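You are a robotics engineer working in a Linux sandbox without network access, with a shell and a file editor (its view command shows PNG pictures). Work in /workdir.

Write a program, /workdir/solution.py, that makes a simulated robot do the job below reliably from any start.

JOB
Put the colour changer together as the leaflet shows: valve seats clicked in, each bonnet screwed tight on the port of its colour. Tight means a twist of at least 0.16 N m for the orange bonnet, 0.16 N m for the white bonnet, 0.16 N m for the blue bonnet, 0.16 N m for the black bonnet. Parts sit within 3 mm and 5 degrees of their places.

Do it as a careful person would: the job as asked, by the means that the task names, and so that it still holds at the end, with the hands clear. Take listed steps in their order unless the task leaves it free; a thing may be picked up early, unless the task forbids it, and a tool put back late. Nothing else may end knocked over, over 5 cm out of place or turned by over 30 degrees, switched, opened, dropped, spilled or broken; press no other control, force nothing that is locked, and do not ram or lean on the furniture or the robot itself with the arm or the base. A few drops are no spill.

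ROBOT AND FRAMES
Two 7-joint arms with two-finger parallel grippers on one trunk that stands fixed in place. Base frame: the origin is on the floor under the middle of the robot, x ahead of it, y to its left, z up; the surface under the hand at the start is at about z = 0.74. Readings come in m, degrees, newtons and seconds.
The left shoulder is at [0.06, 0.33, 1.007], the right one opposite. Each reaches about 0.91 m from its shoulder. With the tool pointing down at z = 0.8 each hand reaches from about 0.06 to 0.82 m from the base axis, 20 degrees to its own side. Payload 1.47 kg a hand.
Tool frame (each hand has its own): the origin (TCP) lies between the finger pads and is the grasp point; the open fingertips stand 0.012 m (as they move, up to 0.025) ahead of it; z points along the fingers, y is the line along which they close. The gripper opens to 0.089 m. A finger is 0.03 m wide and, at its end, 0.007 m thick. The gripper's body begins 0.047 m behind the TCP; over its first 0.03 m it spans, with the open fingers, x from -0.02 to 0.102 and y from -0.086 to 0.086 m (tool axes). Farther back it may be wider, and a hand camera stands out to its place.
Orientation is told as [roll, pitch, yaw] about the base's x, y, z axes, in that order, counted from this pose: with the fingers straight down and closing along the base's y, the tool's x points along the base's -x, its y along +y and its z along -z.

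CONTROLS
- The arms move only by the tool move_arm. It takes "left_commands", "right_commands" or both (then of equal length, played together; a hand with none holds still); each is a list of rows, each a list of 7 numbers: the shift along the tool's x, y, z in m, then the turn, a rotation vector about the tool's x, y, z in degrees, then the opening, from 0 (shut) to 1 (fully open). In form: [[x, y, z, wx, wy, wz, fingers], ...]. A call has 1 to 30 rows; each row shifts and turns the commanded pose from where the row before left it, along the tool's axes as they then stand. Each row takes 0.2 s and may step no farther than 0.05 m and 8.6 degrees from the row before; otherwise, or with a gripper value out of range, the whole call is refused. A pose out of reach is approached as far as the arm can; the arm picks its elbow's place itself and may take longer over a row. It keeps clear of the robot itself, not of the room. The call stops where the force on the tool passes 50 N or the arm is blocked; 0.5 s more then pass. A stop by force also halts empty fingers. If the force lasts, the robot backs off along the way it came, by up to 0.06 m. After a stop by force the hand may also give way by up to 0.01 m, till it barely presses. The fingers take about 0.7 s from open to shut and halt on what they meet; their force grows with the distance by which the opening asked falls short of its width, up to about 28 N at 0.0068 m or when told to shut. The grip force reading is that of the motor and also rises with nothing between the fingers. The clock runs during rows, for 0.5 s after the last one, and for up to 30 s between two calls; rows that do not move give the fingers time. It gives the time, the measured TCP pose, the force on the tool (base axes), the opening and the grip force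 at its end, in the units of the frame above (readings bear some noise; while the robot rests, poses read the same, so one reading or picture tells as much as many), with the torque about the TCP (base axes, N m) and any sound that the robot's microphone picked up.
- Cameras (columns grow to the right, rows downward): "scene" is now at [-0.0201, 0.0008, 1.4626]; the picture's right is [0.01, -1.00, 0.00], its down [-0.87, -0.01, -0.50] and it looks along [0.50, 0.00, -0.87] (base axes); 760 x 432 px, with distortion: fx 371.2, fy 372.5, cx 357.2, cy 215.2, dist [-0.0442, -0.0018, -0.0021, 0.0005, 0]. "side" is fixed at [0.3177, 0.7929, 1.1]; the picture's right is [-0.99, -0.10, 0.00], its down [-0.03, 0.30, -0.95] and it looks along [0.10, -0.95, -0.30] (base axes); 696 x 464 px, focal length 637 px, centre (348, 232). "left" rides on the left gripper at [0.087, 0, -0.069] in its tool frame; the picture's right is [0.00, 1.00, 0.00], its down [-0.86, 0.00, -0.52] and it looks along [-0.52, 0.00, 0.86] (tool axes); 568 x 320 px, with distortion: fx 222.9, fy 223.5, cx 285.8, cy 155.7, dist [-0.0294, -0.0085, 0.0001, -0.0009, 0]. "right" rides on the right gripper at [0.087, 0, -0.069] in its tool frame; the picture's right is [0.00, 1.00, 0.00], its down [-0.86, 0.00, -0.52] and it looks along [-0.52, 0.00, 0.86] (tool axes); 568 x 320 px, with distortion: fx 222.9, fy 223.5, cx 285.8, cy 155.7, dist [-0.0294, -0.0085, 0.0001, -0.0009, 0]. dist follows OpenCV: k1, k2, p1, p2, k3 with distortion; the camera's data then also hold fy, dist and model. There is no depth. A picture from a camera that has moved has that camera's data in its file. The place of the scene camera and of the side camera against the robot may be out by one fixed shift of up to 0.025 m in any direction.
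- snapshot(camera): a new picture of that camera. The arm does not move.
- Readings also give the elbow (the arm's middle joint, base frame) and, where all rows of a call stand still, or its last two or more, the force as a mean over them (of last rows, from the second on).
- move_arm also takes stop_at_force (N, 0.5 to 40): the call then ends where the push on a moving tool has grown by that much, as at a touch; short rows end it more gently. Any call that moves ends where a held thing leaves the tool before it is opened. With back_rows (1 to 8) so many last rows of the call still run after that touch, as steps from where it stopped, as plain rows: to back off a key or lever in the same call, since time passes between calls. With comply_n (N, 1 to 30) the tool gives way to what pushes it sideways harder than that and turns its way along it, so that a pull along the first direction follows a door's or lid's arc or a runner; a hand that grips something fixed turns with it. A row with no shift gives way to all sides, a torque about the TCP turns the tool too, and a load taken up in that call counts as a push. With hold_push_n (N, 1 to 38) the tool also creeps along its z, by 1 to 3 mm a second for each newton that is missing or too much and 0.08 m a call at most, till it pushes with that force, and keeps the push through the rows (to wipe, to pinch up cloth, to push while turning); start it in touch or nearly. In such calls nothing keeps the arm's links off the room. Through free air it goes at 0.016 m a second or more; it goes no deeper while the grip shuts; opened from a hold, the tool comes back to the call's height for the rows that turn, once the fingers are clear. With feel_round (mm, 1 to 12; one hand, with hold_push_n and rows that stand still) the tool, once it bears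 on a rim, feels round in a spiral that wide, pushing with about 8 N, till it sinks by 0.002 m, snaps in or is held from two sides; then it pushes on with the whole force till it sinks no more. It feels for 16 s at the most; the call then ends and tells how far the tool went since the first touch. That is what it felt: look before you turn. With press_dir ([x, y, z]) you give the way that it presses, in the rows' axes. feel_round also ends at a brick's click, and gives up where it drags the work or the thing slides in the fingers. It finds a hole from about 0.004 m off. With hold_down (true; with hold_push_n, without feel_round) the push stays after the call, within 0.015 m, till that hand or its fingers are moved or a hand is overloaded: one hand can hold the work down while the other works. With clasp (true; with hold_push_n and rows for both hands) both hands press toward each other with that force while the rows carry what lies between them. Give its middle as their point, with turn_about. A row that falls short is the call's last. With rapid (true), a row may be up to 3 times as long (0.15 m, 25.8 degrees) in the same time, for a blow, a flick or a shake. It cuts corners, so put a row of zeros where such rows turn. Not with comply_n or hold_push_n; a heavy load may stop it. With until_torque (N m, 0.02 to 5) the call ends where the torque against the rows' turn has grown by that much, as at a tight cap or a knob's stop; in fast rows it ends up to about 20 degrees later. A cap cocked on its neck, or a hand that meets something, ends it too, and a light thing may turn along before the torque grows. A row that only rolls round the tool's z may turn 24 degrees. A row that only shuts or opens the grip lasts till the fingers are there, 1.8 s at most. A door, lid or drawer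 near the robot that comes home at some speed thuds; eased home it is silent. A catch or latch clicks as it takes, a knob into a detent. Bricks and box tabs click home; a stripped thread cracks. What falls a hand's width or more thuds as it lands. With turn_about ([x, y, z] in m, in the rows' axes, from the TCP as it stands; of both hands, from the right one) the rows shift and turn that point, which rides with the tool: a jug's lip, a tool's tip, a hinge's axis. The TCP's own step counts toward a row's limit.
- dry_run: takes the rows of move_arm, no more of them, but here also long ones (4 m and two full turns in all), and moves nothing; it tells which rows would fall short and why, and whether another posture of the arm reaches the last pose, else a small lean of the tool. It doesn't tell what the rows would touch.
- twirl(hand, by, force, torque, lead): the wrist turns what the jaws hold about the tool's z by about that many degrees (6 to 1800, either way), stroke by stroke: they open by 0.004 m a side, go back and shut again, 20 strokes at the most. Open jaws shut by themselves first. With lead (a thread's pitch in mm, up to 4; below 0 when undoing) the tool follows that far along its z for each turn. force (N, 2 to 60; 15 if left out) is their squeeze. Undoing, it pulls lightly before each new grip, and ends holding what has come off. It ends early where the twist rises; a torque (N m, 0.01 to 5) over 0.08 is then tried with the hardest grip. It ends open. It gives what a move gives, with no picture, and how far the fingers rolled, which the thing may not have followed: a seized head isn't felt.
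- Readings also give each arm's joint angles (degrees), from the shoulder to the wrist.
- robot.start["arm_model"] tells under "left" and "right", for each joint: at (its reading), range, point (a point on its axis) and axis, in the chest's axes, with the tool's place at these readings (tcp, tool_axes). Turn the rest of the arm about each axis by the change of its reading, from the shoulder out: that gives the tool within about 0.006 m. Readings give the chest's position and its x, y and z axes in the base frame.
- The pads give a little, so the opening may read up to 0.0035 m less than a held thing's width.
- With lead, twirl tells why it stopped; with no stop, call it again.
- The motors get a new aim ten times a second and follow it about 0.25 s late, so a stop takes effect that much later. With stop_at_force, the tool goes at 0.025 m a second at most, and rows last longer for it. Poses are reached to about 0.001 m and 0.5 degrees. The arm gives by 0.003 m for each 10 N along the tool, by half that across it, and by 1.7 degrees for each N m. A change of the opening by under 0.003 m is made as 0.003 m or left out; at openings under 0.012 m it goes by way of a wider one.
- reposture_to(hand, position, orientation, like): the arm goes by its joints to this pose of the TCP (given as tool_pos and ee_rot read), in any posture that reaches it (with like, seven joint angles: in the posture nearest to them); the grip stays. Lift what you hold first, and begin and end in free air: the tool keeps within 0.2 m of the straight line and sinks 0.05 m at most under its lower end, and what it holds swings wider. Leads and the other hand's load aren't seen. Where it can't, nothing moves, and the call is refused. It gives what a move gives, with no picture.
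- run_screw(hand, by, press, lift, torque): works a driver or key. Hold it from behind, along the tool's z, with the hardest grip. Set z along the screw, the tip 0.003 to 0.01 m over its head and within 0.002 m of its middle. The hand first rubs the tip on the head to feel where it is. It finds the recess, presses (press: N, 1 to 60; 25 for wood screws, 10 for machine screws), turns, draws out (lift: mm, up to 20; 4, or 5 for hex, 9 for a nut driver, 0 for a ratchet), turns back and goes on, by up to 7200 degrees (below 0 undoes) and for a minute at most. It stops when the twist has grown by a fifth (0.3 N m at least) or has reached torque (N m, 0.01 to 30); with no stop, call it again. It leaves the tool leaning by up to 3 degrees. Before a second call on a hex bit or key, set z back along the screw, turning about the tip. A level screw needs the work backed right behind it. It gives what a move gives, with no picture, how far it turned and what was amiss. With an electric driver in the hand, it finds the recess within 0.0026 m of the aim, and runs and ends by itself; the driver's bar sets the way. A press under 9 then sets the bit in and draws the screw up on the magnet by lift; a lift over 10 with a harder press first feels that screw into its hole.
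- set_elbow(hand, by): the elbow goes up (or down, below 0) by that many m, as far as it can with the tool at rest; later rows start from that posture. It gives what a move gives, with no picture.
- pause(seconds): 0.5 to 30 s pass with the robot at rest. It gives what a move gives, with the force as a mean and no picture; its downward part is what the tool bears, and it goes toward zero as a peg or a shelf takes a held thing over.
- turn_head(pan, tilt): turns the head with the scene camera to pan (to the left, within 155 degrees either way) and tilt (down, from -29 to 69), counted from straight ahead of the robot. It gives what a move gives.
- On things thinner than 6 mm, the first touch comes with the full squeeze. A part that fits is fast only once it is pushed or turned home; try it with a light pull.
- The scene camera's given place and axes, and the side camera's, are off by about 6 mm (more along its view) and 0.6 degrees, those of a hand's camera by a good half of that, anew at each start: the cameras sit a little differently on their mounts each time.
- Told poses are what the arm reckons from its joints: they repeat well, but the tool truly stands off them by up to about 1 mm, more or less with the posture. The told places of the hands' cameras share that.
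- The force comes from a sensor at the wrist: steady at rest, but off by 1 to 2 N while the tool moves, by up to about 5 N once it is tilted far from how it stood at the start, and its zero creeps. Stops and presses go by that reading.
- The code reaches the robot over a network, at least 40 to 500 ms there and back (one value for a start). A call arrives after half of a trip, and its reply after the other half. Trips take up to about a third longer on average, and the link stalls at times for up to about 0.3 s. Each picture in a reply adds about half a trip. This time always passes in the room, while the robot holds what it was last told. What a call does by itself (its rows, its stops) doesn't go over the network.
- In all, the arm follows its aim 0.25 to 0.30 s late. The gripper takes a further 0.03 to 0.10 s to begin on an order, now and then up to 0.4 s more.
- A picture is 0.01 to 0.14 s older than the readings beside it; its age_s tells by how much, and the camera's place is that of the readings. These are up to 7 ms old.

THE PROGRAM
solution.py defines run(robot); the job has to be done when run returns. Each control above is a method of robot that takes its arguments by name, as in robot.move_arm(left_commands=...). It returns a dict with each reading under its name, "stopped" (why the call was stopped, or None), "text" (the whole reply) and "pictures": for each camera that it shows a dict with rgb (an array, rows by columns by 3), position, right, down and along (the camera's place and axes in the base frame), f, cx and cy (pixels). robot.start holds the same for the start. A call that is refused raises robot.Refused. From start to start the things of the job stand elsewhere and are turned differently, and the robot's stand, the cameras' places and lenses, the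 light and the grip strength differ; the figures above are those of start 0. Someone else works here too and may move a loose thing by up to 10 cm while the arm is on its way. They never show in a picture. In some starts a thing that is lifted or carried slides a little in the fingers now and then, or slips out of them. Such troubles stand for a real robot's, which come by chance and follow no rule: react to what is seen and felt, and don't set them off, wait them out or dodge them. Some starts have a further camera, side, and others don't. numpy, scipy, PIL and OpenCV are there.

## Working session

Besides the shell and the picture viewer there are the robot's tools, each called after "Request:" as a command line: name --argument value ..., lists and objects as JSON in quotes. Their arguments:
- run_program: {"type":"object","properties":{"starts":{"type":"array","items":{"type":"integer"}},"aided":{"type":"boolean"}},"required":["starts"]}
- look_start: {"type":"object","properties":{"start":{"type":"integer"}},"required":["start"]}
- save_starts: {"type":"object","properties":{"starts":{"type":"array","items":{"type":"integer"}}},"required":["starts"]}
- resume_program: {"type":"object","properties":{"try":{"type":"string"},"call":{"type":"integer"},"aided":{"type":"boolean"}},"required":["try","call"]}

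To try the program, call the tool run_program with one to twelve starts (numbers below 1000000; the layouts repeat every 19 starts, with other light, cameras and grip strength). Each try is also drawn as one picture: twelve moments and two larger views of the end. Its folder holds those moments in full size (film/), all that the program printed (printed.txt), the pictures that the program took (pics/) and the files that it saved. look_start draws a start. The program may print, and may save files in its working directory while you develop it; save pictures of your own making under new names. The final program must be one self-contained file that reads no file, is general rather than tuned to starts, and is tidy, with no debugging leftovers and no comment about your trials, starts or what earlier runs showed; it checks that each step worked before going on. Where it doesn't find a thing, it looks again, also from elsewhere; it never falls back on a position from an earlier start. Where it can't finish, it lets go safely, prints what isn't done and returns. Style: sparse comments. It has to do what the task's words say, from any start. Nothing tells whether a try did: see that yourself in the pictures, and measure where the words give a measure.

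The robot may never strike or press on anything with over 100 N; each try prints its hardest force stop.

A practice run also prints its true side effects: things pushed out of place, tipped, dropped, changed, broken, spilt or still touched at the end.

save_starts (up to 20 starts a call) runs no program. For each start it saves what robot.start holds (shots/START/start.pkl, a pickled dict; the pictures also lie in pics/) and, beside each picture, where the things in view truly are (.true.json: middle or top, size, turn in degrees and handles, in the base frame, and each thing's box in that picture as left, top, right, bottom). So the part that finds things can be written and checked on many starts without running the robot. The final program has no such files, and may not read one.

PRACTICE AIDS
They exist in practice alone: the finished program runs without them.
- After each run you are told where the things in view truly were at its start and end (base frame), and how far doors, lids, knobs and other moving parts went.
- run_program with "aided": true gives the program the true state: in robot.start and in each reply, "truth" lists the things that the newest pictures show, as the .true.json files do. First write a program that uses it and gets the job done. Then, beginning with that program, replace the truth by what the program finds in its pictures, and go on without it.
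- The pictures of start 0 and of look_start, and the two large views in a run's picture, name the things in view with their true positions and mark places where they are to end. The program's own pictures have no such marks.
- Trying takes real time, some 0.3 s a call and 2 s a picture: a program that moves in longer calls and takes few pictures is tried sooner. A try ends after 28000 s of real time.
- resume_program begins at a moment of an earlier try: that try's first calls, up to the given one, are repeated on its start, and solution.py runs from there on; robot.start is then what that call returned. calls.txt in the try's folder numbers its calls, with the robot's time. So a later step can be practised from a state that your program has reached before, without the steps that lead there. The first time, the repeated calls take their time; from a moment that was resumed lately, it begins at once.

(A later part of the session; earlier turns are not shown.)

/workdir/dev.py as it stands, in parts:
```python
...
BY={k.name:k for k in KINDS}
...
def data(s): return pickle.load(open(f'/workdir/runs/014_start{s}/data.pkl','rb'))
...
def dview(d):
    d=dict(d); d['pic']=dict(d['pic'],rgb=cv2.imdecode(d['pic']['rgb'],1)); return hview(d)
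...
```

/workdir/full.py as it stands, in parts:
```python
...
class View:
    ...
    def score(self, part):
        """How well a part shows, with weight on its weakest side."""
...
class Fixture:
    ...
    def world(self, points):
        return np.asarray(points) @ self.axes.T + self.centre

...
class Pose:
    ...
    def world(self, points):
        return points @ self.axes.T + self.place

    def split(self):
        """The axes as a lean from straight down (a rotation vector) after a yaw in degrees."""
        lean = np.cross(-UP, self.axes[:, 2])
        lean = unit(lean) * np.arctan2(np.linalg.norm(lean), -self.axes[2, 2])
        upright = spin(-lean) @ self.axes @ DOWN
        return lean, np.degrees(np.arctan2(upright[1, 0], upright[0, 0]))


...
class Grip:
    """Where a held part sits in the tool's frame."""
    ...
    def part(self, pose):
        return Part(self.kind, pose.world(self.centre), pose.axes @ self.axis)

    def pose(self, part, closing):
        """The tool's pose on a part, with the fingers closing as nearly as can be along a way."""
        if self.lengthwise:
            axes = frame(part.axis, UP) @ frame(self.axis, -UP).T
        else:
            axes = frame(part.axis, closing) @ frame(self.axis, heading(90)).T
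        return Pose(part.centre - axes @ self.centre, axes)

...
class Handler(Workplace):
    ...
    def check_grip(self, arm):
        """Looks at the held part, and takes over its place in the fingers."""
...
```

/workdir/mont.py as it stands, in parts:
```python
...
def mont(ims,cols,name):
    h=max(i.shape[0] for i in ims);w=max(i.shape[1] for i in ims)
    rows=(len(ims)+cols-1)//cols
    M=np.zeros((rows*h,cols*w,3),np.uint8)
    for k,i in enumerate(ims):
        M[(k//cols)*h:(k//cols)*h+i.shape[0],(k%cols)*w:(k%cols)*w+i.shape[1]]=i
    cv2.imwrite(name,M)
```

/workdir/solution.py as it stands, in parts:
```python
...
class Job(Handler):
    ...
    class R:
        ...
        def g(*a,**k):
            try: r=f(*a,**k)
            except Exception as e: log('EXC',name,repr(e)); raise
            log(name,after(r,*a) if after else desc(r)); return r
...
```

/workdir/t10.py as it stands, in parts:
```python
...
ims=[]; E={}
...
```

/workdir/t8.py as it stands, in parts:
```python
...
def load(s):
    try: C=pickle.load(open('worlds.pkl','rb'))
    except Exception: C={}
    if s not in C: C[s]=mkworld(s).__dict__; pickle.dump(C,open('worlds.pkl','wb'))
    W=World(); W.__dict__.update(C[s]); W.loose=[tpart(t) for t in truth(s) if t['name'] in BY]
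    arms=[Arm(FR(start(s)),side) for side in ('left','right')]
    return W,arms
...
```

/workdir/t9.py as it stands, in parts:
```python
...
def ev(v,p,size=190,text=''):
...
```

Request:
run_program --starts '[53,45,46,47,49,52,55,57,58,60]' --aided true

```text
start 53: the program ran to its end; ended at 1500 s after 883 calls; force stops 0; side effects: none; picture: runs/027_start53/film.png
truly, at the start (base frame, m): piston needle middle [0.407, -0.021, 0.772], turned 104.0 degrees; valve spring middle [0.361, -0.033, 0.76], turned 104.0 degrees; piston needle middle [0.419, -0.07, 0.772], turned 104.0 degrees; valve spring middle [0.373, -0.081, 0.76], turned 104.0 degrees; piston needle middle [0.431, -0.118, 0.772], turned 104.0 degrees; valve spring middle [0.385, -0.13, 0.76], turned 104.0 degrees; paint strainer middle [0.433, 0.063, 0.766], turned 34.0 degrees; valve seat middle [0.602, -0.116, 0.752], turned -53.0 degrees; valve seat middle [0.496, -0.103, 0.752], turned 44.0 degrees; valve seat middle [0.51, 0.146, 0.752], turned -136.0 degrees; orange bonnet middle [0.443, 0.136, 0.757], turned 11.0 degrees; white bonnet middle [0.426, 0.356, 0.757], turned 178.0 degrees; blue bonnet middle [0.411, 0.257, 0.757], turned 105.0 degrees; black bonnet middle [0.514, -0.019, 0.757], turned 78.0 degrees; needle stand middle [0.396, -0.076, 0.757], turned -76.0 degrees; primed cover middle [0.633, 0.5, 0.755], turned -93.0 degrees
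truly, at the end (base frame, m): piston needle middle [0.588, 0.154, 0.81], turned 133.0 degrees; valve spring middle [0.587, 0.154, 0.832], turned 134.0 degrees; piston needle middle [0.588, 0.091, 0.81], turned 119.0 degrees; valve spring middle [0.589, 0.09, 0.832], turned 133.0 degrees; piston needle middle [0.588, 0.029, 0.81], turned 120.0 degrees; valve spring middle [0.587, 0.028, 0.832], turned -119.0 degrees; paint strainer middle [0.588, -0.033, 0.814], turned 34.0 degrees; valve seat middle [0.588, 0.091, 0.8], turned -39.0 degrees; valve seat middle [0.588, 0.029, 0.8], turned 58.0 degrees; valve seat middle [0.588, 0.153, 0.8], turned -135.0 degrees; orange bonnet middle [0.588, 0.153, 0.818], turned 70.0 degrees; white bonnet middle [0.588, 0.091, 0.818], turned 100.0 degrees; blue bonnet middle [0.588, 0.029, 0.818], turned 87.0 degrees; black bonnet middle [0.588, -0.033, 0.818], turned 100.0 degrees; primed cover middle [0.633, 0.5, 0.755], turned -93.0 degrees; sample box right side middle [0.623, -0.553, 0.741], turned to 0.0 degrees (shut 90.0, open 0.0)
truly, parts that move: sample box right side turns from 90 (shut) to 0 (open) degrees: 0 at the start, 0 to 0 on the way, 0 at the end
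Setback with the valve spring for the blue port: the valve spring is felt -6 mm off its height
The colour changer is put together.

start 45: the program ran to its end; ended at 1363 s after 802 calls; force stops 0; side effects: none; picture: runs/027_start45/film.png
truly, at the start (base frame, m): piston needle middle [0.529, 0.008, 0.772], turned 95.0 degrees; valve spring middle [0.481, 0.004, 0.76], turned 95.0 degrees; piston needle middle [0.534, -0.042, 0.772], turned 95.0 degrees; valve spring middle [0.486, -0.046, 0.76], turned 95.0 degrees; piston needle middle [0.538, -0.091, 0.772], turned 95.0 degrees; valve spring middle [0.49, -0.096, 0.76], turned 95.0 degrees; paint strainer middle [0.497, 0.067, 0.766], turned 151.0 degrees; valve seat middle [0.382, 0.08, 0.752], turned -8.0 degrees; valve seat middle [0.567, 0.15, 0.752], turned -40.0 degrees; valve seat middle [0.426, -0.042, 0.752], turned -3.0 degrees; orange bonnet middle [0.458, 0.37, 0.757], turned 0.0 degrees; white bonnet middle [0.604, 0.296, 0.757], turned 25.0 degrees; blue bonnet middle [0.497, 0.256, 0.757], turned -132.0 degrees; black bonnet middle [0.457, 0.156, 0.757], turned -133.0 degrees; needle stand middle [0.51, -0.044, 0.757], turned -85.0 degrees
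truly, at the end (base frame, m): piston needle middle [0.638, 0.153, 0.81], turned 110.0 degrees; valve spring middle [0.638, 0.152, 0.832], turned 110.0 degrees; piston needle middle [0.638, 0.091, 0.81], turned 111.0 degrees; valve spring middle [0.639, 0.09, 0.832], turned 111.0 degrees; piston needle middle [0.638, 0.029, 0.81], turned 110.0 degrees; valve spring middle [0.638, 0.027, 0.832], turned 110.0 degrees; paint strainer middle [0.638, -0.033, 0.814], turned 151.0 degrees; valve seat middle [0.638, 0.029, 0.8], turned 7.0 degrees; valve seat middle [0.638, 0.153, 0.8], turned -40.0 degrees; valve seat middle [0.638, 0.091, 0.8], turned 27.0 degrees; orange bonnet middle [0.638, 0.153, 0.818], turned -130.0 degrees; white bonnet middle [0.638, 0.091, 0.818], turned 53.0 degrees; blue bonnet middle [0.638, 0.029, 0.818], turned -154.0 degrees; black bonnet middle [0.638, -0.033, 0.818], turned -126.0 degrees
Setback with the orange bonnet for the orange port: the fingers met something on their way down to the orange bonnet
The colour changer is put together.

start 46: the program ran to its end; ended at 1564 s after 915 calls; force stops 0; side effects: none; picture: runs/027_start46/film.png
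truly, at the start (base frame, m): piston needle middle [0.424, -0.134, 0.772], turned 79.0 degrees; valve spring middle [0.377, -0.125, 0.76], turned 79.0 degrees; piston needle middle [0.415, -0.183, 0.772], turned 79.0 degrees; valve spring middle [0.368, -0.174, 0.76], turned 79.0 degrees; piston needle middle [0.406, -0.232, 0.772], turned 79.0 degrees; valve spring middle [0.358, -0.223, 0.76], turned 79.0 degrees; paint strainer middle [0.286, -0.267, 0.766], turned 59.0 degrees; valve seat middle [0.294, 0.089, 0.752], turned -121.0 degrees; valve seat middle [0.363, 0.057, 0.752], turned -69.0 degrees; valve seat middle [0.483, 0.269, 0.752], turned 12.0 degrees; orange bonnet middle [0.404, -0.021, 0.757], turned -28.0 degrees; white bonnet middle [0.384, 0.162, 0.757], turned -21.0 degrees; blue bonnet middle [0.547, 0.183, 0.757], turned -27.0 degrees; black bonnet middle [0.302, 0.185, 0.757], turned -133.0 degrees; needle stand middle [0.391, -0.178, 0.757], turned -101.0 degrees; leaflet middle [0.721, 0.005, 0.873], turned -92.0 degrees
truly, at the end (base frame, m): piston needle middle [0.538, 0.053, 0.81], turned 94.0 degrees; valve spring middle [0.538, 0.054, 0.832], turned 110.0 degrees; piston needle middle [0.539, -0.009, 0.81], turned 94.0 degrees; valve spring middle [0.539, -0.009, 0.832], turned 109.0 degrees; piston needle middle [0.538, -0.071, 0.81], turned 95.0 degrees; valve spring middle [0.538, -0.072, 0.832], turned 95.0 degrees; paint strainer middle [0.538, -0.133, 0.814], turned 89.0 degrees; valve seat middle [0.538, -0.009, 0.8], turned -144.0 degrees; valve seat middle [0.538, 0.053, 0.8], turned -84.0 degrees; valve seat middle [0.538, -0.071, 0.8], turned -12.0 degrees; orange bonnet middle [0.538, 0.053, 0.818], turned 81.0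 degrees; white bonnet middle [0.538, -0.009, 0.818], turned -87.0 degrees; blue bonnet middle [0.538, -0.071, 0.818], turned -122.0 degrees; black bonnet middle [0.538, -0.133, 0.818], turned -95.0 degrees; primed cover middle [0.583, 0.51, 0.755], turned -88.0 degrees; sample box right front ear middle [0.573, -0.556, 0.741], turned to -0.0 degrees (shut 90.0, open 0.0)
truly, parts that move: sample box right front ear turns from 90 (shut) to 0 (open) degrees: -0 at the start, -0 to -0 on the way, -0 at the end
The colour changer is put together.

start 47: the program ran to its end; ended at 1537 s after 858 calls; force stops 0; side effects: none; picture: runs/027_start47/film.png
truly, at the start (base frame, m): piston needle middle [0.397, -0.057, 0.772], turned 99.0 degrees; valve spring middle [0.35, -0.064, 0.76], turned 99.0 degrees; piston needle middle [0.405, -0.106, 0.772], turned 99.0 degrees; valve spring middle [0.357, -0.114, 0.76], turned 99.0 degrees; piston needle middle [0.413, -0.155, 0.772], turned 99.0 degrees; valve spring middle [0.365, -0.163, 0.76], turned 99.0 degrees; paint strainer middle [0.291, 0.081, 0.766], turned -44.0 degrees; valve seat middle [0.481, 0.203, 0.752], turned 134.0 degrees; valve seat middle [0.381, 0.018, 0.752], turned 84.0 degrees; valve seat middle [0.379, 0.201, 0.752], turned 17.0 degrees; orange bonnet middle [0.497, 0.268, 0.757], turned -98.0 degrees; white bonnet middle [0.414, 0.086, 0.757], turned 87.0 degrees; blue bonnet middle [0.354, 0.085, 0.757], turned -69.0 degrees; black bonnet middle [0.313, 0.316, 0.757], turned 0.0 degrees; needle stand middle [0.381, -0.11, 0.757], turned -81.0 degrees; red sample middle [0.587, -0.3, 0.755], turned -87.0 degrees
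truly, at the end (base frame, m): piston needle middle [0.539, 0.153, 0.81], turned 135.0 degrees; valve spring middle [0.54, 0.153, 0.832], turned 129.0 degrees; piston needle middle [0.539, 0.091, 0.81], turned 129.0 degrees; valve spring middle [0.539, 0.091, 0.832], turned 128.0 degrees; piston needle middle [0.539, 0.029, 0.81], turned 114.0 degrees; valve spring middle [0.538, 0.029, 0.832], turned 128.0 degrees; paint strainer middle [0.538, -0.033, 0.814], turned -29.0 degrees; valve seat middle [0.538, 0.153, 0.8], turned 134.0 degrees; valve seat middle [0.538, 0.091, 0.8], turned 99.0 degrees; valve seat middle [0.538, 0.029, 0.8], turned 1.0 degrees; orange bonnet middle [0.538, 0.153, 0.818], turned -137.0 degrees; white bonnet middle [0.538, 0.091, 0.818], turned 84.0 degrees; blue bonnet middle [0.538, 0.029, 0.818], turned -64.0 degrees; black bonnet middle [0.538, -0.033, 0.818], turned -89.0 degrees; primed cover middle [0.583, 0.5, 0.755], turned -93.0 degrees; sample box right side middle [0.573, -0.553, 0.741], turned to 0.0 degrees (shut 90.0, open 0.0)
truly, parts that move: sample box right side turns from 90 (shut) to 0 (open) degrees: 0 at the start, 0 to 0 on the way, 0 at the end
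Setback with the orange bonnet for the orange port: the orange bonnet slipped out of the left hand
The colour changer is put together.

start 49: the program ran to its end; ended at 1435 s after 916 calls; force stops 0; side effects: none; picture: runs/027_start49/film.png
truly, at the start (base frame, m): piston needle middle [0.325, -0.069, 0.772], turned 91.0 degrees; valve spring middle [0.277, -0.07, 0.76], turned 91.0 degrees; piston needle middle [0.326, -0.119, 0.772], turned 91.0 degrees; valve spring middle [0.278, -0.12, 0.76], turned 91.0 degrees; piston needle middle [0.326, -0.169, 0.772], turned 91.0 degrees; valve spring middle [0.278, -0.17, 0.76], turned 91.0 degrees; paint strainer middle [0.338, 0.054, 0.766], turned -139.0 degrees; valve seat middle [0.378, -0.01, 0.752], turned -69.0 degrees; valve seat middle [0.357, 0.214, 0.752], turned -120.0 degrees; valve seat middle [0.361, 0.311, 0.752], turned 63.0 degrees; orange bonnet middle [0.526, -0.203, 0.757], turned -118.0 degrees; white bonnet middle [0.264, 0.083, 0.757], turned -92.0 degrees; blue bonnet middle [0.447, 0.277, 0.757], turned -105.0 degrees; black bonnet middle [0.392, -0.082, 0.757], turned 176.0 degrees; leaflet middle [0.709, 0.021, 0.873], turned -85.0 degrees; needle stand middle [0.302, -0.12, 0.757], turned -89.0 degrees
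truly, at the end (base frame, m): piston needle middle [0.488, 0.104, 0.81], turned 91.0 degrees; valve spring middle [0.489, 0.104, 0.832], turned 90.0 degrees; piston needle middle [0.489, 0.041, 0.81], turned 91.0 degrees; valve spring middle [0.49, 0.042, 0.832], turned 91.0 degrees; piston needle middle [0.488, -0.021, 0.81], turned 91.0 degrees; valve spring middle [0.489, -0.02, 0.832], turned 92.0 degrees; paint strainer middle [0.488, -0.083, 0.814], turned -169.0 degrees; valve seat middle [0.488, 0.103, 0.8], turned -68.0 degrees; valve seat middle [0.488, 0.041, 0.8], turned -131.0 degrees; valve seat middle [0.488, -0.021, 0.8], turned 33.0 degrees; orange bonnet middle [0.488, 0.103, 0.818], turned -68.0 degrees; white bonnet middle [0.488, 0.041, 0.818], turned -65.0 degrees; blue bonnet middle [0.488, -0.021, 0.818], turned -128.0 degrees; black bonnet middle [0.488, -0.083, 0.818], turned 96.0 degrees; primed cover middle [0.533, 0.56, 0.755], turned -88.0 degrees; primed cover middle [0.533, 0.45, 0.755], turned -93.0 degrees
truly, parts that move: sample box right front ear turns from 90 (shut) to 0 (open) degrees: -0 at the start, -0 to -0 on the way, -0 at the end
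The colour changer is put together.

start 52: the program ran to its end; ended at 1404 s after 845 calls; force stops 0; side effects: none; picture: runs/027_start52/film.png
truly, at the start (base frame, m): piston needle middle [0.371, -0.064, 0.772], turned 77.0 degrees; valve spring middle [0.324, -0.053, 0.76], turned 77.0 degrees; piston needle middle [0.36, -0.112, 0.772], turned 77.0 degrees; valve spring middle [0.313, -0.102, 0.76], turned 77.0 degrees; piston needle middle [0.349, -0.161, 0.772], turned 77.0 degrees; valve spring middle [0.302, -0.151, 0.76], turned 77.0 degrees; paint strainer middle [0.352, 0.119, 0.766], turned -115.0 degrees; valve seat middle [0.393, -0.226, 0.752], turned 76.0 degrees; valve seat middle [0.263, 0.16, 0.752], turned -126.0 degrees; valve seat middle [0.282, 0.273, 0.752], turned 30.0 degrees; orange bonnet middle [0.228, -0.156, 0.757], turned 1.0 degrees; white bonnet middle [0.303, 0.04, 0.757], turned -35.0 degrees; blue bonnet middle [0.407, 0.047, 0.757], turned -11.0 degrees; black bonnet middle [0.353, 0.18, 0.757], turned 171.0 degrees; needle stand middle [0.336, -0.107, 0.757], turned -103.0 degrees; leaflet middle [0.704, -0.019, 0.873], turned -91.0 degrees
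truly, at the end (base frame, m): piston needle middle [0.488, 0.104, 0.81], turned 77.0 degrees; valve spring middle [0.489, 0.104, 0.832], turned 77.0 degrees; piston needle middle [0.488, 0.042, 0.81], turned 77.0 degrees; valve spring middle [0.488, 0.041, 0.832], turned 78.0 degrees; piston needle middle [0.487, -0.021, 0.81], turned 78.0 degrees; valve spring middle [0.487, -0.021, 0.832], turned 78.0 degrees; paint strainer middle [0.488, -0.083, 0.814], turned -145.0 degrees; valve seat middle [0.488, 0.041, 0.8], turned 112.0 degrees; valve seat middle [0.488, 0.103, 0.8], turned -140.0 degrees; valve seat middle [0.488, -0.021, 0.8], turned -1.0 degrees; orange bonnet middle [0.488, 0.103, 0.818], turned -109.0 degrees; white bonnet middle [0.488, 0.041, 0.818], turned -49.0 degrees; blue bonnet middle [0.488, -0.021, 0.818], turned 131.0 degrees; black bonnet middle [0.488, -0.083, 0.818], turned -111.0 degrees; primed cover middle [0.533, 0.56, 0.755], turned -88.0 degrees; primed cover middle [0.533, 0.45, 0.755], turned -93.0 degrees
truly, parts that move: sample box right front ear turns from 90 (shut) to 0 (open) degrees: -0 at the start, -0 to -0 on the way, -0 at the end
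The colour changer is put together.

start 55: the program ran to its end; ended at 1375 s after 862 calls; force stops 0; side effects: none; picture: runs/027_start55/film.png
truly, at the start (base frame, m): piston needle middle [0.364, -0.113, 0.772], turned 87.0 degrees; valve spring middle [0.316, -0.111, 0.76], turned 87.0 degrees; piston needle middle [0.362, -0.163, 0.772], turned 87.0 degrees; valve spring middle [0.314, -0.161, 0.76], turned 87.0 degrees; piston needle middle [0.36, -0.213, 0.772], turned 87.0 degrees; valve spring middle [0.312, -0.211, 0.76], turned 87.0 degrees; paint strainer middle [0.38, -0.05, 0.766], turned -158.0 degrees; valve seat middle [0.239, -0.266, 0.752], turned 141.0 degrees; valve seat middle [0.393, 0.049, 0.752], turned -3.0 degrees; valve seat middle [0.424, -0.12, 0.752], turned 138.0 degrees; orange bonnet middle [0.227, 0.08, 0.757], turned -123.0 degrees; white bonnet middle [0.239, -0.062, 0.757], turned 93.0 degrees; blue bonnet middle [0.478, 0.175, 0.757], turned -8.0 degrees; black bonnet middle [0.322, 0.007, 0.757], turned 159.0 degrees; red sample middle [0.537, -0.4, 0.755], turned -87.0 degrees; yellow sample middle [0.607, -0.4, 0.755], turned -92.0 degrees
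truly, at the end (base frame, m): piston needle middle [0.488, 0.053, 0.81], turned 113.0 degrees; valve spring middle [0.488, 0.052, 0.832], turned 120.0 degrees; piston needle middle [0.488, -0.009, 0.81], turned 102.0 degrees; valve spring middle [0.488, -0.009, 0.832], turned 118.0 degrees; piston needle middle [0.488, -0.071, 0.81], turned 104.0 degrees; valve spring middle [0.488, -0.072, 0.832], turned 101.0 degrees; paint strainer middle [0.488, -0.133, 0.814], turned -153.0 degrees; valve seat middle [0.488, -0.071, 0.8], turned 173.0 degrees; valve seat middle [0.488, 0.053, 0.8], turned -5.0 degrees; valve seat middle [0.488, -0.009, 0.8], turned 153.0 degrees; orange bonnet middle [0.488, 0.053, 0.818], turned -126.0 degrees; white bonnet middle [0.488, -0.009, 0.818], turned 59.0 degrees; blue bonnet middle [0.488, -0.071, 0.818], turned 147.0 degrees; black bonnet middle [0.488, -0.133, 0.818], turned 75.0 degrees; primed cover middle [0.533, 0.51, 0.755], turned -88.0 degrees; sample box right front ear middle [0.523, -0.556, 0.741], turned to -0.0 degrees (shut 90.0, open 0.0)
truly, parts that move: sample box right front ear turns from 90 (shut) to 0 (open) degrees: -0 at the start, -0 to -0 on the way, -0 at the end
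Setback with the piston needle for the orange port: the piston needle slipped out of the left hand
Setback with the white bonnet for the white port: the white bonnet slipped out of the left hand
The colour changer is put together.

start 57: the program ran to its end; ended at 1634 s after 858 calls; force stops 0; side effects: none; picture: runs/027_start57/film.png
truly, at the start (base frame, m): piston needle middle [0.337, -0.147, 0.772], turned 93.0 degrees; valve spring middle [0.289, -0.15, 0.76], turned 93.0 degrees; piston needle middle [0.34, -0.197, 0.772], turned 93.0 degrees; valve spring middle [0.292, -0.2, 0.76], turned 93.0 degrees; piston needle middle [0.343, -0.247, 0.772], turned 93.0 degrees; valve spring middle [0.295, -0.25, 0.76], turned 93.0 degrees; paint strainer middle [0.397, 0.131, 0.766], turned -70.0 degrees; valve seat middle [0.404, 0.202, 0.752], turned -167.0 degrees; valve seat middle [0.242, 0.059, 0.752], turned 172.0 degrees; valve seat middle [0.409, -0.185, 0.752], turned 56.0 degrees; orange bonnet middle [0.324, 0.075, 0.757], turned -6.0 degrees; white bonnet middle [0.295, -0.062, 0.757], turned 157.0 degrees; blue bonnet middle [0.45, 0.259, 0.757], turned -91.0 degrees; black bonnet middle [0.385, -0.022, 0.757], turned 29.0 degrees; needle stand middle [0.316, -0.198, 0.757], turned -87.0 degrees; primed cover middle [0.533, 0.4, 0.755], turned -93.0 degrees
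truly, at the end (base frame, m): piston needle middle [0.488, 0.053, 0.81], turned 108.0 degrees; valve spring middle [0.488, 0.053, 0.832], turned 93.0 degrees; piston needle middle [0.487, -0.009, 0.81], turned 109.0 degrees; valve spring middle [0.487, -0.009, 0.832], turned 123.0 degrees; piston needle middle [0.488, -0.071, 0.81], turned 108.0 degrees; valve spring middle [0.487, -0.072, 0.832], turned 123.0 degrees; paint strainer middle [0.488, -0.133, 0.814], turned -84.0 degrees; valve seat middle [0.488, 0.053, 0.8], turned 179.0 degrees; valve seat middle [0.488, -0.071, 0.8], turned 142.0 degrees; valve seat middle [0.488, -0.009, 0.8], turned 71.0 degrees; orange bonnet middle [0.488, 0.053, 0.818], turned 84.0 degrees; white bonnet middle [0.488, -0.009, 0.818], turned -80.0 degrees; blue bonnet middle [0.488, -0.071, 0.818], turned -125.0 degrees; black bonnet middle [0.488, -0.133, 0.818], turned 106.0 degrees; primed cover middle [0.533, 0.51, 0.755], turned -88.0 degrees; sample box right front ear middle [0.523, -0.557, 0.741], turned to -0.0 degrees (shut 90.0, open 0.0)
truly, parts that move: sample box right front ear turns from 90 (shut) to 0 (open) degrees: -0 at the start, -0 to -0 on the way, -0 at the end
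The colour changer is put together.

start 58: the program ran to its end; ended at 1771 s after 977 calls; force stops 0; side effects: none; picture: runs/027_start58/film.png
truly, at the start (base frame, m): piston needle middle [0.488, 0.06, 0.772], turned 94.0 degrees; valve spring middle [0.44, 0.057, 0.76], turned 94.0 degrees; piston needle middle [0.492, 0.01, 0.772], turned 94.0 degrees; valve spring middle [0.444, 0.007, 0.76], turned 94.0 degrees; piston needle middle [0.495, -0.039, 0.772], turned 94.0 degrees; valve spring middle [0.447, -0.043, 0.76], turned 94.0 degrees; paint strainer middle [0.541, 0.141, 0.766], turned -59.0 degrees; valve seat middle [0.521, 0.206, 0.752], turned -159.0 degrees; valve seat middle [0.411, 0.215, 0.752], turned 73.0 degrees; valve seat middle [0.457, -0.115, 0.752], turned 84.0 degrees; orange bonnet middle [0.381, 0.066, 0.757], turned -93.0 degrees; white bonnet middle [0.465, 0.127, 0.757], turned -15.0 degrees; blue bonnet middle [0.549, -0.011, 0.758], turned 70.0 degrees; black bonnet middle [0.437, 0.305, 0.757], turned -20.0 degrees; needle stand middle [0.468, 0.009, 0.757], turned -86.0 degrees
truly, at the end (base frame, m): piston needle middle [0.638, 0.203, 0.81], turned 110.0 degrees; valve spring middle [0.638, 0.203, 0.832], turned 124.0 degrees; piston needle middle [0.638, 0.14, 0.81], turned 109.0 degrees; valve spring middle [0.639, 0.14, 0.832], turned 109.0 degrees; piston needle middle [0.639, 0.079, 0.81], turned 108.0 degrees; valve spring middle [0.64, 0.079, 0.832], turned 108.0 degrees; paint strainer middle [0.638, 0.017, 0.814], turned -59.0 degrees; valve seat middle [0.638, 0.203, 0.8], turned -158.0 degrees; valve seat middle [0.638, 0.141, 0.8], turned 73.0 degrees; valve seat middle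 [0.638, 0.079, 0.8], turned 113.0 degrees; orange bonnet middle [0.638, 0.203, 0.818], turned -81.0 degrees; white bonnet middle [0.638, 0.141, 0.818], turned -50.0 degrees; blue bonnet middle [0.638, 0.079, 0.818], turned 98.0 degrees; black bonnet middle [0.638, 0.017, 0.818], turned 113.0 degrees; primed cover middle [0.683, 0.55, 0.755], turned -93.0 degrees
Setback with the blue bonnet for the blue port: the left hand did not get there: out of reach
Setback with the black bonnet for the black port: the left hand did not get there: out of reach
The colour changer is put together.

start 60: the program ran to its end; ended at 1590 s after 888 calls; force stops 0; side effects: none; picture: runs/027_start60/film.png
truly, at the start (base frame, m): piston needle middle [0.491, -0.153, 0.772], turned 92.0 degrees; valve spring middle [0.443, -0.155, 0.76], turned 92.0 degrees; piston needle middle [0.493, -0.203, 0.772], turned 92.0 degrees; valve spring middle [0.445, -0.205, 0.76], turned 92.0 degrees; piston needle middle [0.495, -0.253, 0.772], turned 92.0 degrees; valve spring middle [0.447, -0.255, 0.76], turned 92.0 degrees; paint strainer middle [0.523, 0.093, 0.766], turned -155.0 degrees; valve seat middle [0.491, 0.136, 0.752], turned -60.0 degrees; valve seat middle [0.488, -0.082, 0.752], turned 132.0 degrees; valve seat middle [0.547, -0.01, 0.752], turned 133.0 degrees; orange bonnet middle [0.665, 0.203, 0.757], turned 104.0 degrees; white bonnet middle [0.467, 0.034, 0.757], turned 152.0 degrees; blue bonnet middle [0.591, -0.229, 0.757], turned -66.0 degrees; black bonnet middle [0.374, 0.084, 0.757], turned 117.0 degrees; needle stand middle [0.469, -0.204, 0.757], turned -88.0 degrees; red sample middle [0.687, -0.4, 0.755], turned -87.0 degrees
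truly, at the end (base frame, m): piston needle middle [0.639, 0.053, 0.81], turned 122.0 degrees; valve spring middle [0.639, 0.053, 0.832], turned 106.0 degrees; piston needle middle [0.638, -0.009, 0.81], turned 107.0 degrees; valve spring middle [0.639, -0.008, 0.832], turned 106.0 degrees; piston needle middle [0.638, -0.071, 0.81], turned 102.0 degrees; valve spring middle [0.638, -0.071, 0.832], turned 107.0 degrees; paint strainer middle [0.638, -0.133, 0.814], turned 175.0 degrees; valve seat middle [0.638, -0.071, 0.8], turned -76.0 degrees; valve seat middle [0.638, -0.009, 0.8], turned 150.0 degrees; valve seat middle [0.638, 0.053, 0.8], turned 149.0 degrees; orange bonnet middle [0.638, 0.053, 0.818], turned 69.0 degrees; white bonnet middle [0.638, -0.009, 0.818], turned -115.0 degrees; blue bonnet middle [0.638, -0.071, 0.818], turned 114.0 degrees; black bonnet middle [0.638, -0.133, 0.818], turned 102.0 degrees; primed cover middle [0.683, 0.51, 0.755], turned -88.0 degrees
Setback with the white bonnet for the white port: the fingers shut to 0 mm instead of on the white bonnet
The colour changer is put together.
```

```bash
cd /workdir && echo == 53; grep -n -B12 -A22 "EXC advance" runs/027_start53/log.txt | grep -vE 'fell_in False|ELBOW' | cut -c1-200;  for s in 45 58; do echo == $s; grep -n -B8 -A5 "EXC advance" runs/027_start$s/log.txt | grep -vE 'fell_in False' | cut -c1-220; done
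```

```text
== 53
127-410 advance DONE valve spring white
129-414 PIC23 advance/prepare/locate/look
130-414 prepare <move left sl0 L0 op26 port1 short0 c1.5 roll 310>315 put[587.4  29.7 857.5] <valve spring [ 384.2 -128.5  759.8] t0 s0.79 err [ 0.2  1.5 -0.2] tilt 0/0>>
131-421   pick l stop_=5 [ 384.4 -128.1  785.4] F [ 0.3 -0.1  0.9] tz 0.0 w 0.0256  
132-426 PIC24 advance/enter/enter/check_grip
133-426 check_grip <valve spring [510.6  36.2 801. ] t0 s0.00 err [-3.4  8.2 -2. ] tilt 0/0>
134-434   feel_way_in l stop_=4 [589.1  22.5 866. ] F [ 0.4 -0.4  1.3] tz 0.01 w 0.0147  13 :  
135-441   feel_way_in l stop_=4 [589.8  18.2 857.9] F [0.  0.3 1.4] tz 0.01 w 0.0147  12 :  
136-441 enter -0.0019
137-450   touch l stop_=3 [588.2  30.1 859.4] F [0.4 0.1 0.6] tz 0.0 w 0.0  
138-452 feel_top -0.0062
139:452 EXC advance Setback('the valve spring is felt -6 mm off its height')
141-460 PIC25 advance/prepare/find/look_for/look
142-460 detect <valve spring [592.4   7.6 795.4] t90 s0.58 err [-1.6  1.6  0.4] tilt 90/90> <valve spring [580.5 -71.9 759. ] t0 s0.41 err [-13.5 -77.9 -36. ] tilt 0/90> <valve spring [573.9 -23.9 798
144-463 PIC26 advance/prepare/find/look_for/confirm/locate/examine/look
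145-467 PIC27 advance/prepare/find/look_for/confirm/locate/examine/look
146-471 PIC28 advance/prepare/find/look_for/confirm/locate/examine/look
147-480 PIC29 advance/prepare/find/look_for/confirm/locate/examine/look
148-480 examine <valve spring [592.4  10.  794.1] t90 s0.34 err [-1.6  4.  -0.9] tilt 90/90>
150-489 PIC30 advance/prepare/locate/examine/look
151-493 PIC31 advance/prepare/locate/examine/look
152-496 PIC32 advance/prepare/locate/examine/look
154-507 PIC33 advance/prepare/locate/examine/look
155-507 examine <valve spring [593.3   8.6 793.9] t90 s0.31 err [-0.7  2.6 -1.1] tilt 90/90>
156-507 prepare <move left sl0 L0 op25 port0 short2 c2.7 roll 137>137 put[499.3  56.1 769.7] <valve spring [593.3   8.6 793.9] t90 s0.58 err [-0.7  2.6 -1.1] tilt 90/90>>
158-522   pick l stop_=5 [594.9   1.3 813.9] F [ 0.5 -0.1  1.1] tz 0.01 w 0.0248  
159-540   set_down l stop_=3 [499.6  56.3 769.3] F [ 0.4 -0.3  1. ] tz 0.01 w 0.0144  
160-542 advance 
== 45
151-479   touch l stop_=3 [637.2 152.3 865.4] F [0.  0.8 0.4] tz 0.01 w 0.0  17 :  
152-480 feel_top 0.0003
153-485 PIC29 advance/prepare/locate/examine/look
154-488 PIC30 advance/prepare/locate/examine/look
155-492 PIC31 advance/prepare/locate/examine/look
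156-492 examine <orange bonnet [456.9 369.  758.3] t90 s0.57 err [-1.1 -1.   1.3] tilt 90/90>
157-492 prepare <move left sl70 L0 op46 port0 short0 c3.0 roll 353>327 put[480.2 350.1 801.4] <orange bonnet [456.9 369.  758.3] t90 s0.79 err [-1.1 -1.   1.3] tilt 90/90>>
158-501   pick l stop_=5 [425.6 369.3 798.6] F [-0.1  0.2  0.9] tz -0.02 w 0.046  7 :  
159:501 EXC advance Setback('the fingers met something on their way down to the orange bonnet')
161-510   touch l stop_=3 [637.4 152.2 865.8] F [-0.1  0.6  0.3] tz 0.01 w 0.0  16 :  
162-511 feel_top 0.0007
163-516 PIC32 advance/prepare/locate/examine/look
164-519 PIC33 advance/prepare/locate/examine/look
== 58
278-1164 ELBOW 29.2 29.2 [ 0.  -0.1  0.6] 1.1 
279-1167 PIC65 advance/enter/enter/check_grip
280-1167 check_grip <blue bonnet [563.1  79.6 783.3] t0 s0.00 err [-0.9  0.6 -1.7] tilt 0/1>
281-1167 ELBOW 28.0 11.4 [ 0.3 -0.9  1.3] 1.8 
282-1179   feel_way_in l stop_=4 [637.7  79.2 862.8] F [-0.2 -0.5 -0.6] tz 0.02 w 0.0343  21 :  
283-1196   feel_way_in l hold_=8 feel_=5 [637.8  79.1 861.8] F [ 1.1 -0.2  7.9] tz 0.06 w 0.0343    since the first touch=[0.0001, -0.0001, -0.0011]
284-1196 enter 0.0076
285-1207 EXC turn_bonnet Setback('the left hand did not get there: out of reach')
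286:1207 EXC advance Setback('the left hand did not get there: out of reach')
288-1209 ELBOW -35.6 -31.3 [-0.1 -0.4  0.5] 1.2 
289-1216   touch l stop_=3 [637.7  79.4 876.8] F [-0.1 -0.3 -0.4] tz 0.01 w 0.0  13 :  
290-1218 feel_top 0.0047
291-1219 ELBOW -31.1 -20.9 [-0.2  0.4  0.7] 1.3 
--
326-1444 prepare <move left sl0 L0 op46 port1 short0 c0.0 roll 291>283 put[638.   17.1 853.4] <black bonnet [455.2 290.1 769. ] t0 s0.00 err [-0.8  1.1 -1. ] tilt 0/0>>
327-1449   pick l stop_=5 [454.9 290.3 805.5] F [ 0.   0.  -0.3] tz 0.02 w 0.0456  
328-1456 PIC71 advance/enter/enter/check_grip
329-1456 check_grip <black bonnet [562.6  16.9 801. ] t0 s0.00 err [-0.4  0.9 -1. ] tilt 0/0>
330-1467   feel_way_in l stop_=4 [638.5  17.7 863.7] F [-0.5 -0.1 -1.1] tz 0.03 w 0.0348  22 :  
331-1485   feel_way_in l hold_=8 feel_=5 [638.4  18.2 856.8] F [-9.2  7.  13.3] tz -0.03 w 0.0348    since the first touch=[0.0001, -0.0002, -0.0023]
332-1485 enter 0.0020
333-1489 EXC turn_bonnet Setback('the left hand did not get there: out of reach')
334:1489 EXC advance Setback('the left hand did not get there: out of reach')
336-1500   touch l stop_=3 [639.3  17.3 877.1] F [-0.2  0.3  0.5] tz 0.02 w 0.0  12 :  
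337-1501 feel_top 0.0050
338-1510   grasp_bonnet l stop_=5 [637.5  16.5 858.7] F [-0.3 -0.1  0. ] tz 0.01 w 0.0456  
339-1526   turn_bonnet l until=0.08 [638.4  17.  858.4] F [ 0.5  0.1 -2.2] tz 0.0 w 0.0348  
```

```bash
cd /workdir && cat t10.py; cat > t23.py <<'E'
from t9 import *
# all in-hand checks: error of the result vs error of the nominal pose
import sys
S=[]
for f in sorted(glob.glob('runs/02[2-9]_start*/data.pkl')+glob.glob('runs/03[0-9]_start*/data.pkl')):
    for i,d in enumerate(pickle.load(open(f,'rb'))):
        if d['tag'].endswith('check_grip') and d.get('truth') and d.get('held'):
            k=BY[d['held'][0]]; P=Pose(d['p'],d['R']); c=P.world(d['held'][1])
            T=[t for t in d['truth'] if t['name']==k.name and np.linalg.norm(t['centre']-c)<.03]
            if T: d['truth']=T[0]; S.append((f.split('/')[1],i,d))
pickle.dump(S,open('v/held.pkl','wb')); print(len(S))
E
python3 t23.py; cat > t24.py <<'E'
from t9 import *
S=pickle.load(open('v/held.pkl','rb')); ims=[]; R={}
class Fake(Handler):
    def __init__(s): pass
    def hand_picture(s,arm): return s.v
class A: pass
for r,i,d in S:
    k=BY[d['held'][0]]
    if len(sys.argv)>1 and sys.argv[1] not in k.name: continue
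    a=A(); a.pose=Pose(d['p'],d['R']); a.held=g=Grip(k,d['held'][1],d['held'][2],2*k.radius,0); F=Fake(); F.v=dview(d); F.check_grip(a)
    c=np.array(d['truth']['centre']); e0=(g.part(a.pose).centre-c)@a.pose.axes*1000; e1=(a.held.part(a.pose).centre-c)@a.pose.axes*1000
    R.setdefault(k.name.split()[-1],[]).append((np.linalg.norm(e0),np.linalg.norm(e1)))
    if max(np.linalg.norm(e0),np.linalg.norm(e1))>3.2:
        p0,p1=g.part(a.pose),a.held.part(a.pose); p0.score=F.v.score(p0); p1.score=F.v.score(p1)
        print(len(ims)//2,r,i,k.name,'tilt',d['truth']['tilt'],round(p0.tilt),round(p1.tilt),'nominal',e0.round(1),'fit',e1.round(1),round(p0.score,2),round(p1.score,2))
        ims+=[ev(F.v,p0,160,f'{len(ims)//2} nom'),ev(F.v,p1,160,'fit')]
for k,v in R.items(): v=np.array(v); print(k,len(v),np.percentile(v[:,0],[50,90,100]).round(1),np.percentile(v[:,1],[50,90,100]).round(1))
mont(ims[:48],8,'v/a.png')
E
time python3 t24.py
```

```text
from t9 import *
ims=[]; E={}
class FA: pass
for r in sys.argv[1:]:
  for i,d in enumerate(rdata(r)):
    if d['tag'].endswith('check_grip'):
        v=dview(d); n,c,a=d['held']; pose=Pose(d['p'],d['R']); arm=FA(); arm.pose=pose; arm.held=Grip(BY[n],c,a,0,0)
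        h=FA(); h.hand_picture=lambda arm:v; e=arm.held.part(pose); Handler.check_grip(h,arm); q=arm.held.part(pose)
        t=min([t for t in d['truth'] if t['name']==n],key=lambda t:np.linalg.norm(t['centre']-e.centre),default=None)
        if not t: continue
        e0,e1=[((x.centre-t['centre'])@pose.axes*1000).round(1) for x in (e,q)]; E.setdefault(n.split()[-1],[]).append([np.linalg.norm(e0),np.linalg.norm(e1)])
        tl=min(abs(q.tilt-t['tilt']),abs(180-q.tilt-t['tilt']))
        if max(np.linalg.norm(e0),np.linalg.norm(e1))>2.2 or tl>5:
            q.score=v.score(q); e.score=v.score(e); print(r,i,n,'exp',e0,round(e.tilt),round(e.score,2),'fit',e1,round(q.tilt),round(q.score,2),'true tilt',t['tilt']); ims+=[ev(v,e,150),ev(v,q,150)]
for k,v in E.items(): print(k,len(v),np.percentile(v,[50,90],axis=0).round(1).tolist())
if ims: mont(ims[:48],8,'v/a.png')
771
0 022_start23 12 valve seat tilt 0 0 0 nominal [ 2.2 -1.5  2.2] fit [ 1.2 -1.1  2.2] 0.24 0.3
1 022_start23 16 valve seat tilt 1 0 0 nominal [-2.  -1.1  1.5] fit [-2.6 -0.9  1.7] 0.25 0.26
2 022_start26 31 valve spring tilt 1 0 4 nominal [3.3 1.  0.4] fit [2.6 0.8 0.1] 0.13 0.24
3 022_start26 48 orange bonnet tilt 0 0 0 nominal [ 1.3  0.7 -4.1] fit [ 2.   0.7 -3.9] 0.23 0.24
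4 022_start26 49 orange bonnet tilt 2 1 1 nominal [ 1.3 -1.1 -5.6] fit [ 0.7 -0.4  0.5] 0.15 0.29
5 022_start26 50 orange bonnet tilt 5 2 2 nominal [  5.    2.3 -13.8] fit [ 4.1  1.4 -0.4] 0.19 0.29
6 022_start28 48 valve spring tilt 0 0 11 nominal [ 4.3  0.  -0.4] fit [ 3.7  0.1 -0.2] 0.18 0.28
7 022_start28 50 valve spring tilt 1 0 10 nominal [3.4 0.2 0.2] fit [2.8 0.5 0.6] 0.21 0.33
8 022_start29 26 valve spring tilt 1 0 0 nominal [-1.1  0.1  0.9] fit [-2.   0.2  2.6] 0.23 0.38
9 022_start33 32 valve spring tilt 1 0 0 nominal [3.2 1.1 1.1] fit [2.6 1.9 0.7] 0.13 0.19
10 022_start33 34 valve spring tilt 0 0 9 nominal [ 3.8 -0.2  1. ] fit [ 2.4 -0.   0.5] 0.1 0.14
11 024_start37 27 valve spring tilt 0 0 0 nominal [ 1.6 -0.2  1.2] fit [-1.5 -1.3  2.8] 0.17 0.29
12 025_start34 16 piston needle tilt 0 0 0 nominal [ 0.1  1.1 -3.4] fit [ 0.2  0.7 -2.9] 0.31 0.32
13 026_start40 26 valve spring tilt 0 0 0 nominal [0.4 0.2 0.8] fit [-4.   0.4  3.4] 0.16 0.28
14 026_start53 42 white bonnet tilt 180 0 1 nominal [0.3 0.  3. ] fit [-0.9 -0.1  3.7] 0.18 0.21
15 026_start54 26 valve spring tilt 1 0 0 nominal [-0.9  0.2 -0.7] fit [ 3.4  0.5 -1.3] 0.1 0.23
16 026_start54 27 valve spring tilt 1 0 11 nominal [ 3.8 -0.2 -1.2] fit [ 2.3 -0.3 -1.3] 0.11 0.19
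17 026_start54 29 paint strainer tilt 3 0 0 nominal [ 2.2 -1.9 -5.1] fit [ 1.3 -0.8 -1.8] 0.19 0.27
18 026_start56 24 valve spring tilt 0 0 0 nominal [-1.4  0.   0.3] fit [-2.4  0.3  2.2] 0.23 0.31
19 027_start52 24 valve spring tilt 0 0 0 nominal [ 3.1 -0.8  1.2] fit [ 3.4 -0.2  0.8] 0.19 0.21
20 027_start53 22 valve spring tilt 1 0 0 nominal [ 2.  -0.4  0.8] fit [-1.9 -0.3  3. ] 0.12 0.3
21 027_start53 24 valve spring tilt 0 0 0 nominal [ 1.2 -1.4 -0.5] fit [ 8.8 -1.2  2. ] 0.15 0.25
22 027_start60 10 valve seat tilt 0 0 0 nominal [ 4.2 -0.   0.8] fit [ 2.5 -0.1  0.7] 0.19 0.24
23 027_start60 30 valve spring tilt 1 0 0 nominal [ 4.   1.3 -0.6] fit [ 2.6  1.3 -1.6] 0.08 0.14
seat 147 [1.1 2.2 4.3] [1.  2.  3.2]
needle 131 [1.  1.7 3.6] [0.9 1.6 3. ]
spring 131 [1.3 2.8 4.4] [1.5 3.  9.1]
strainer 38 [1.  1.5 5.9] [1.  1.6 3.1]
bonnet 324 [ 1.2  2.1 14.9] [1.2 1.9 4.4]
real	1m6.354s
user	1m5.033s
sys	0m1.508s
```

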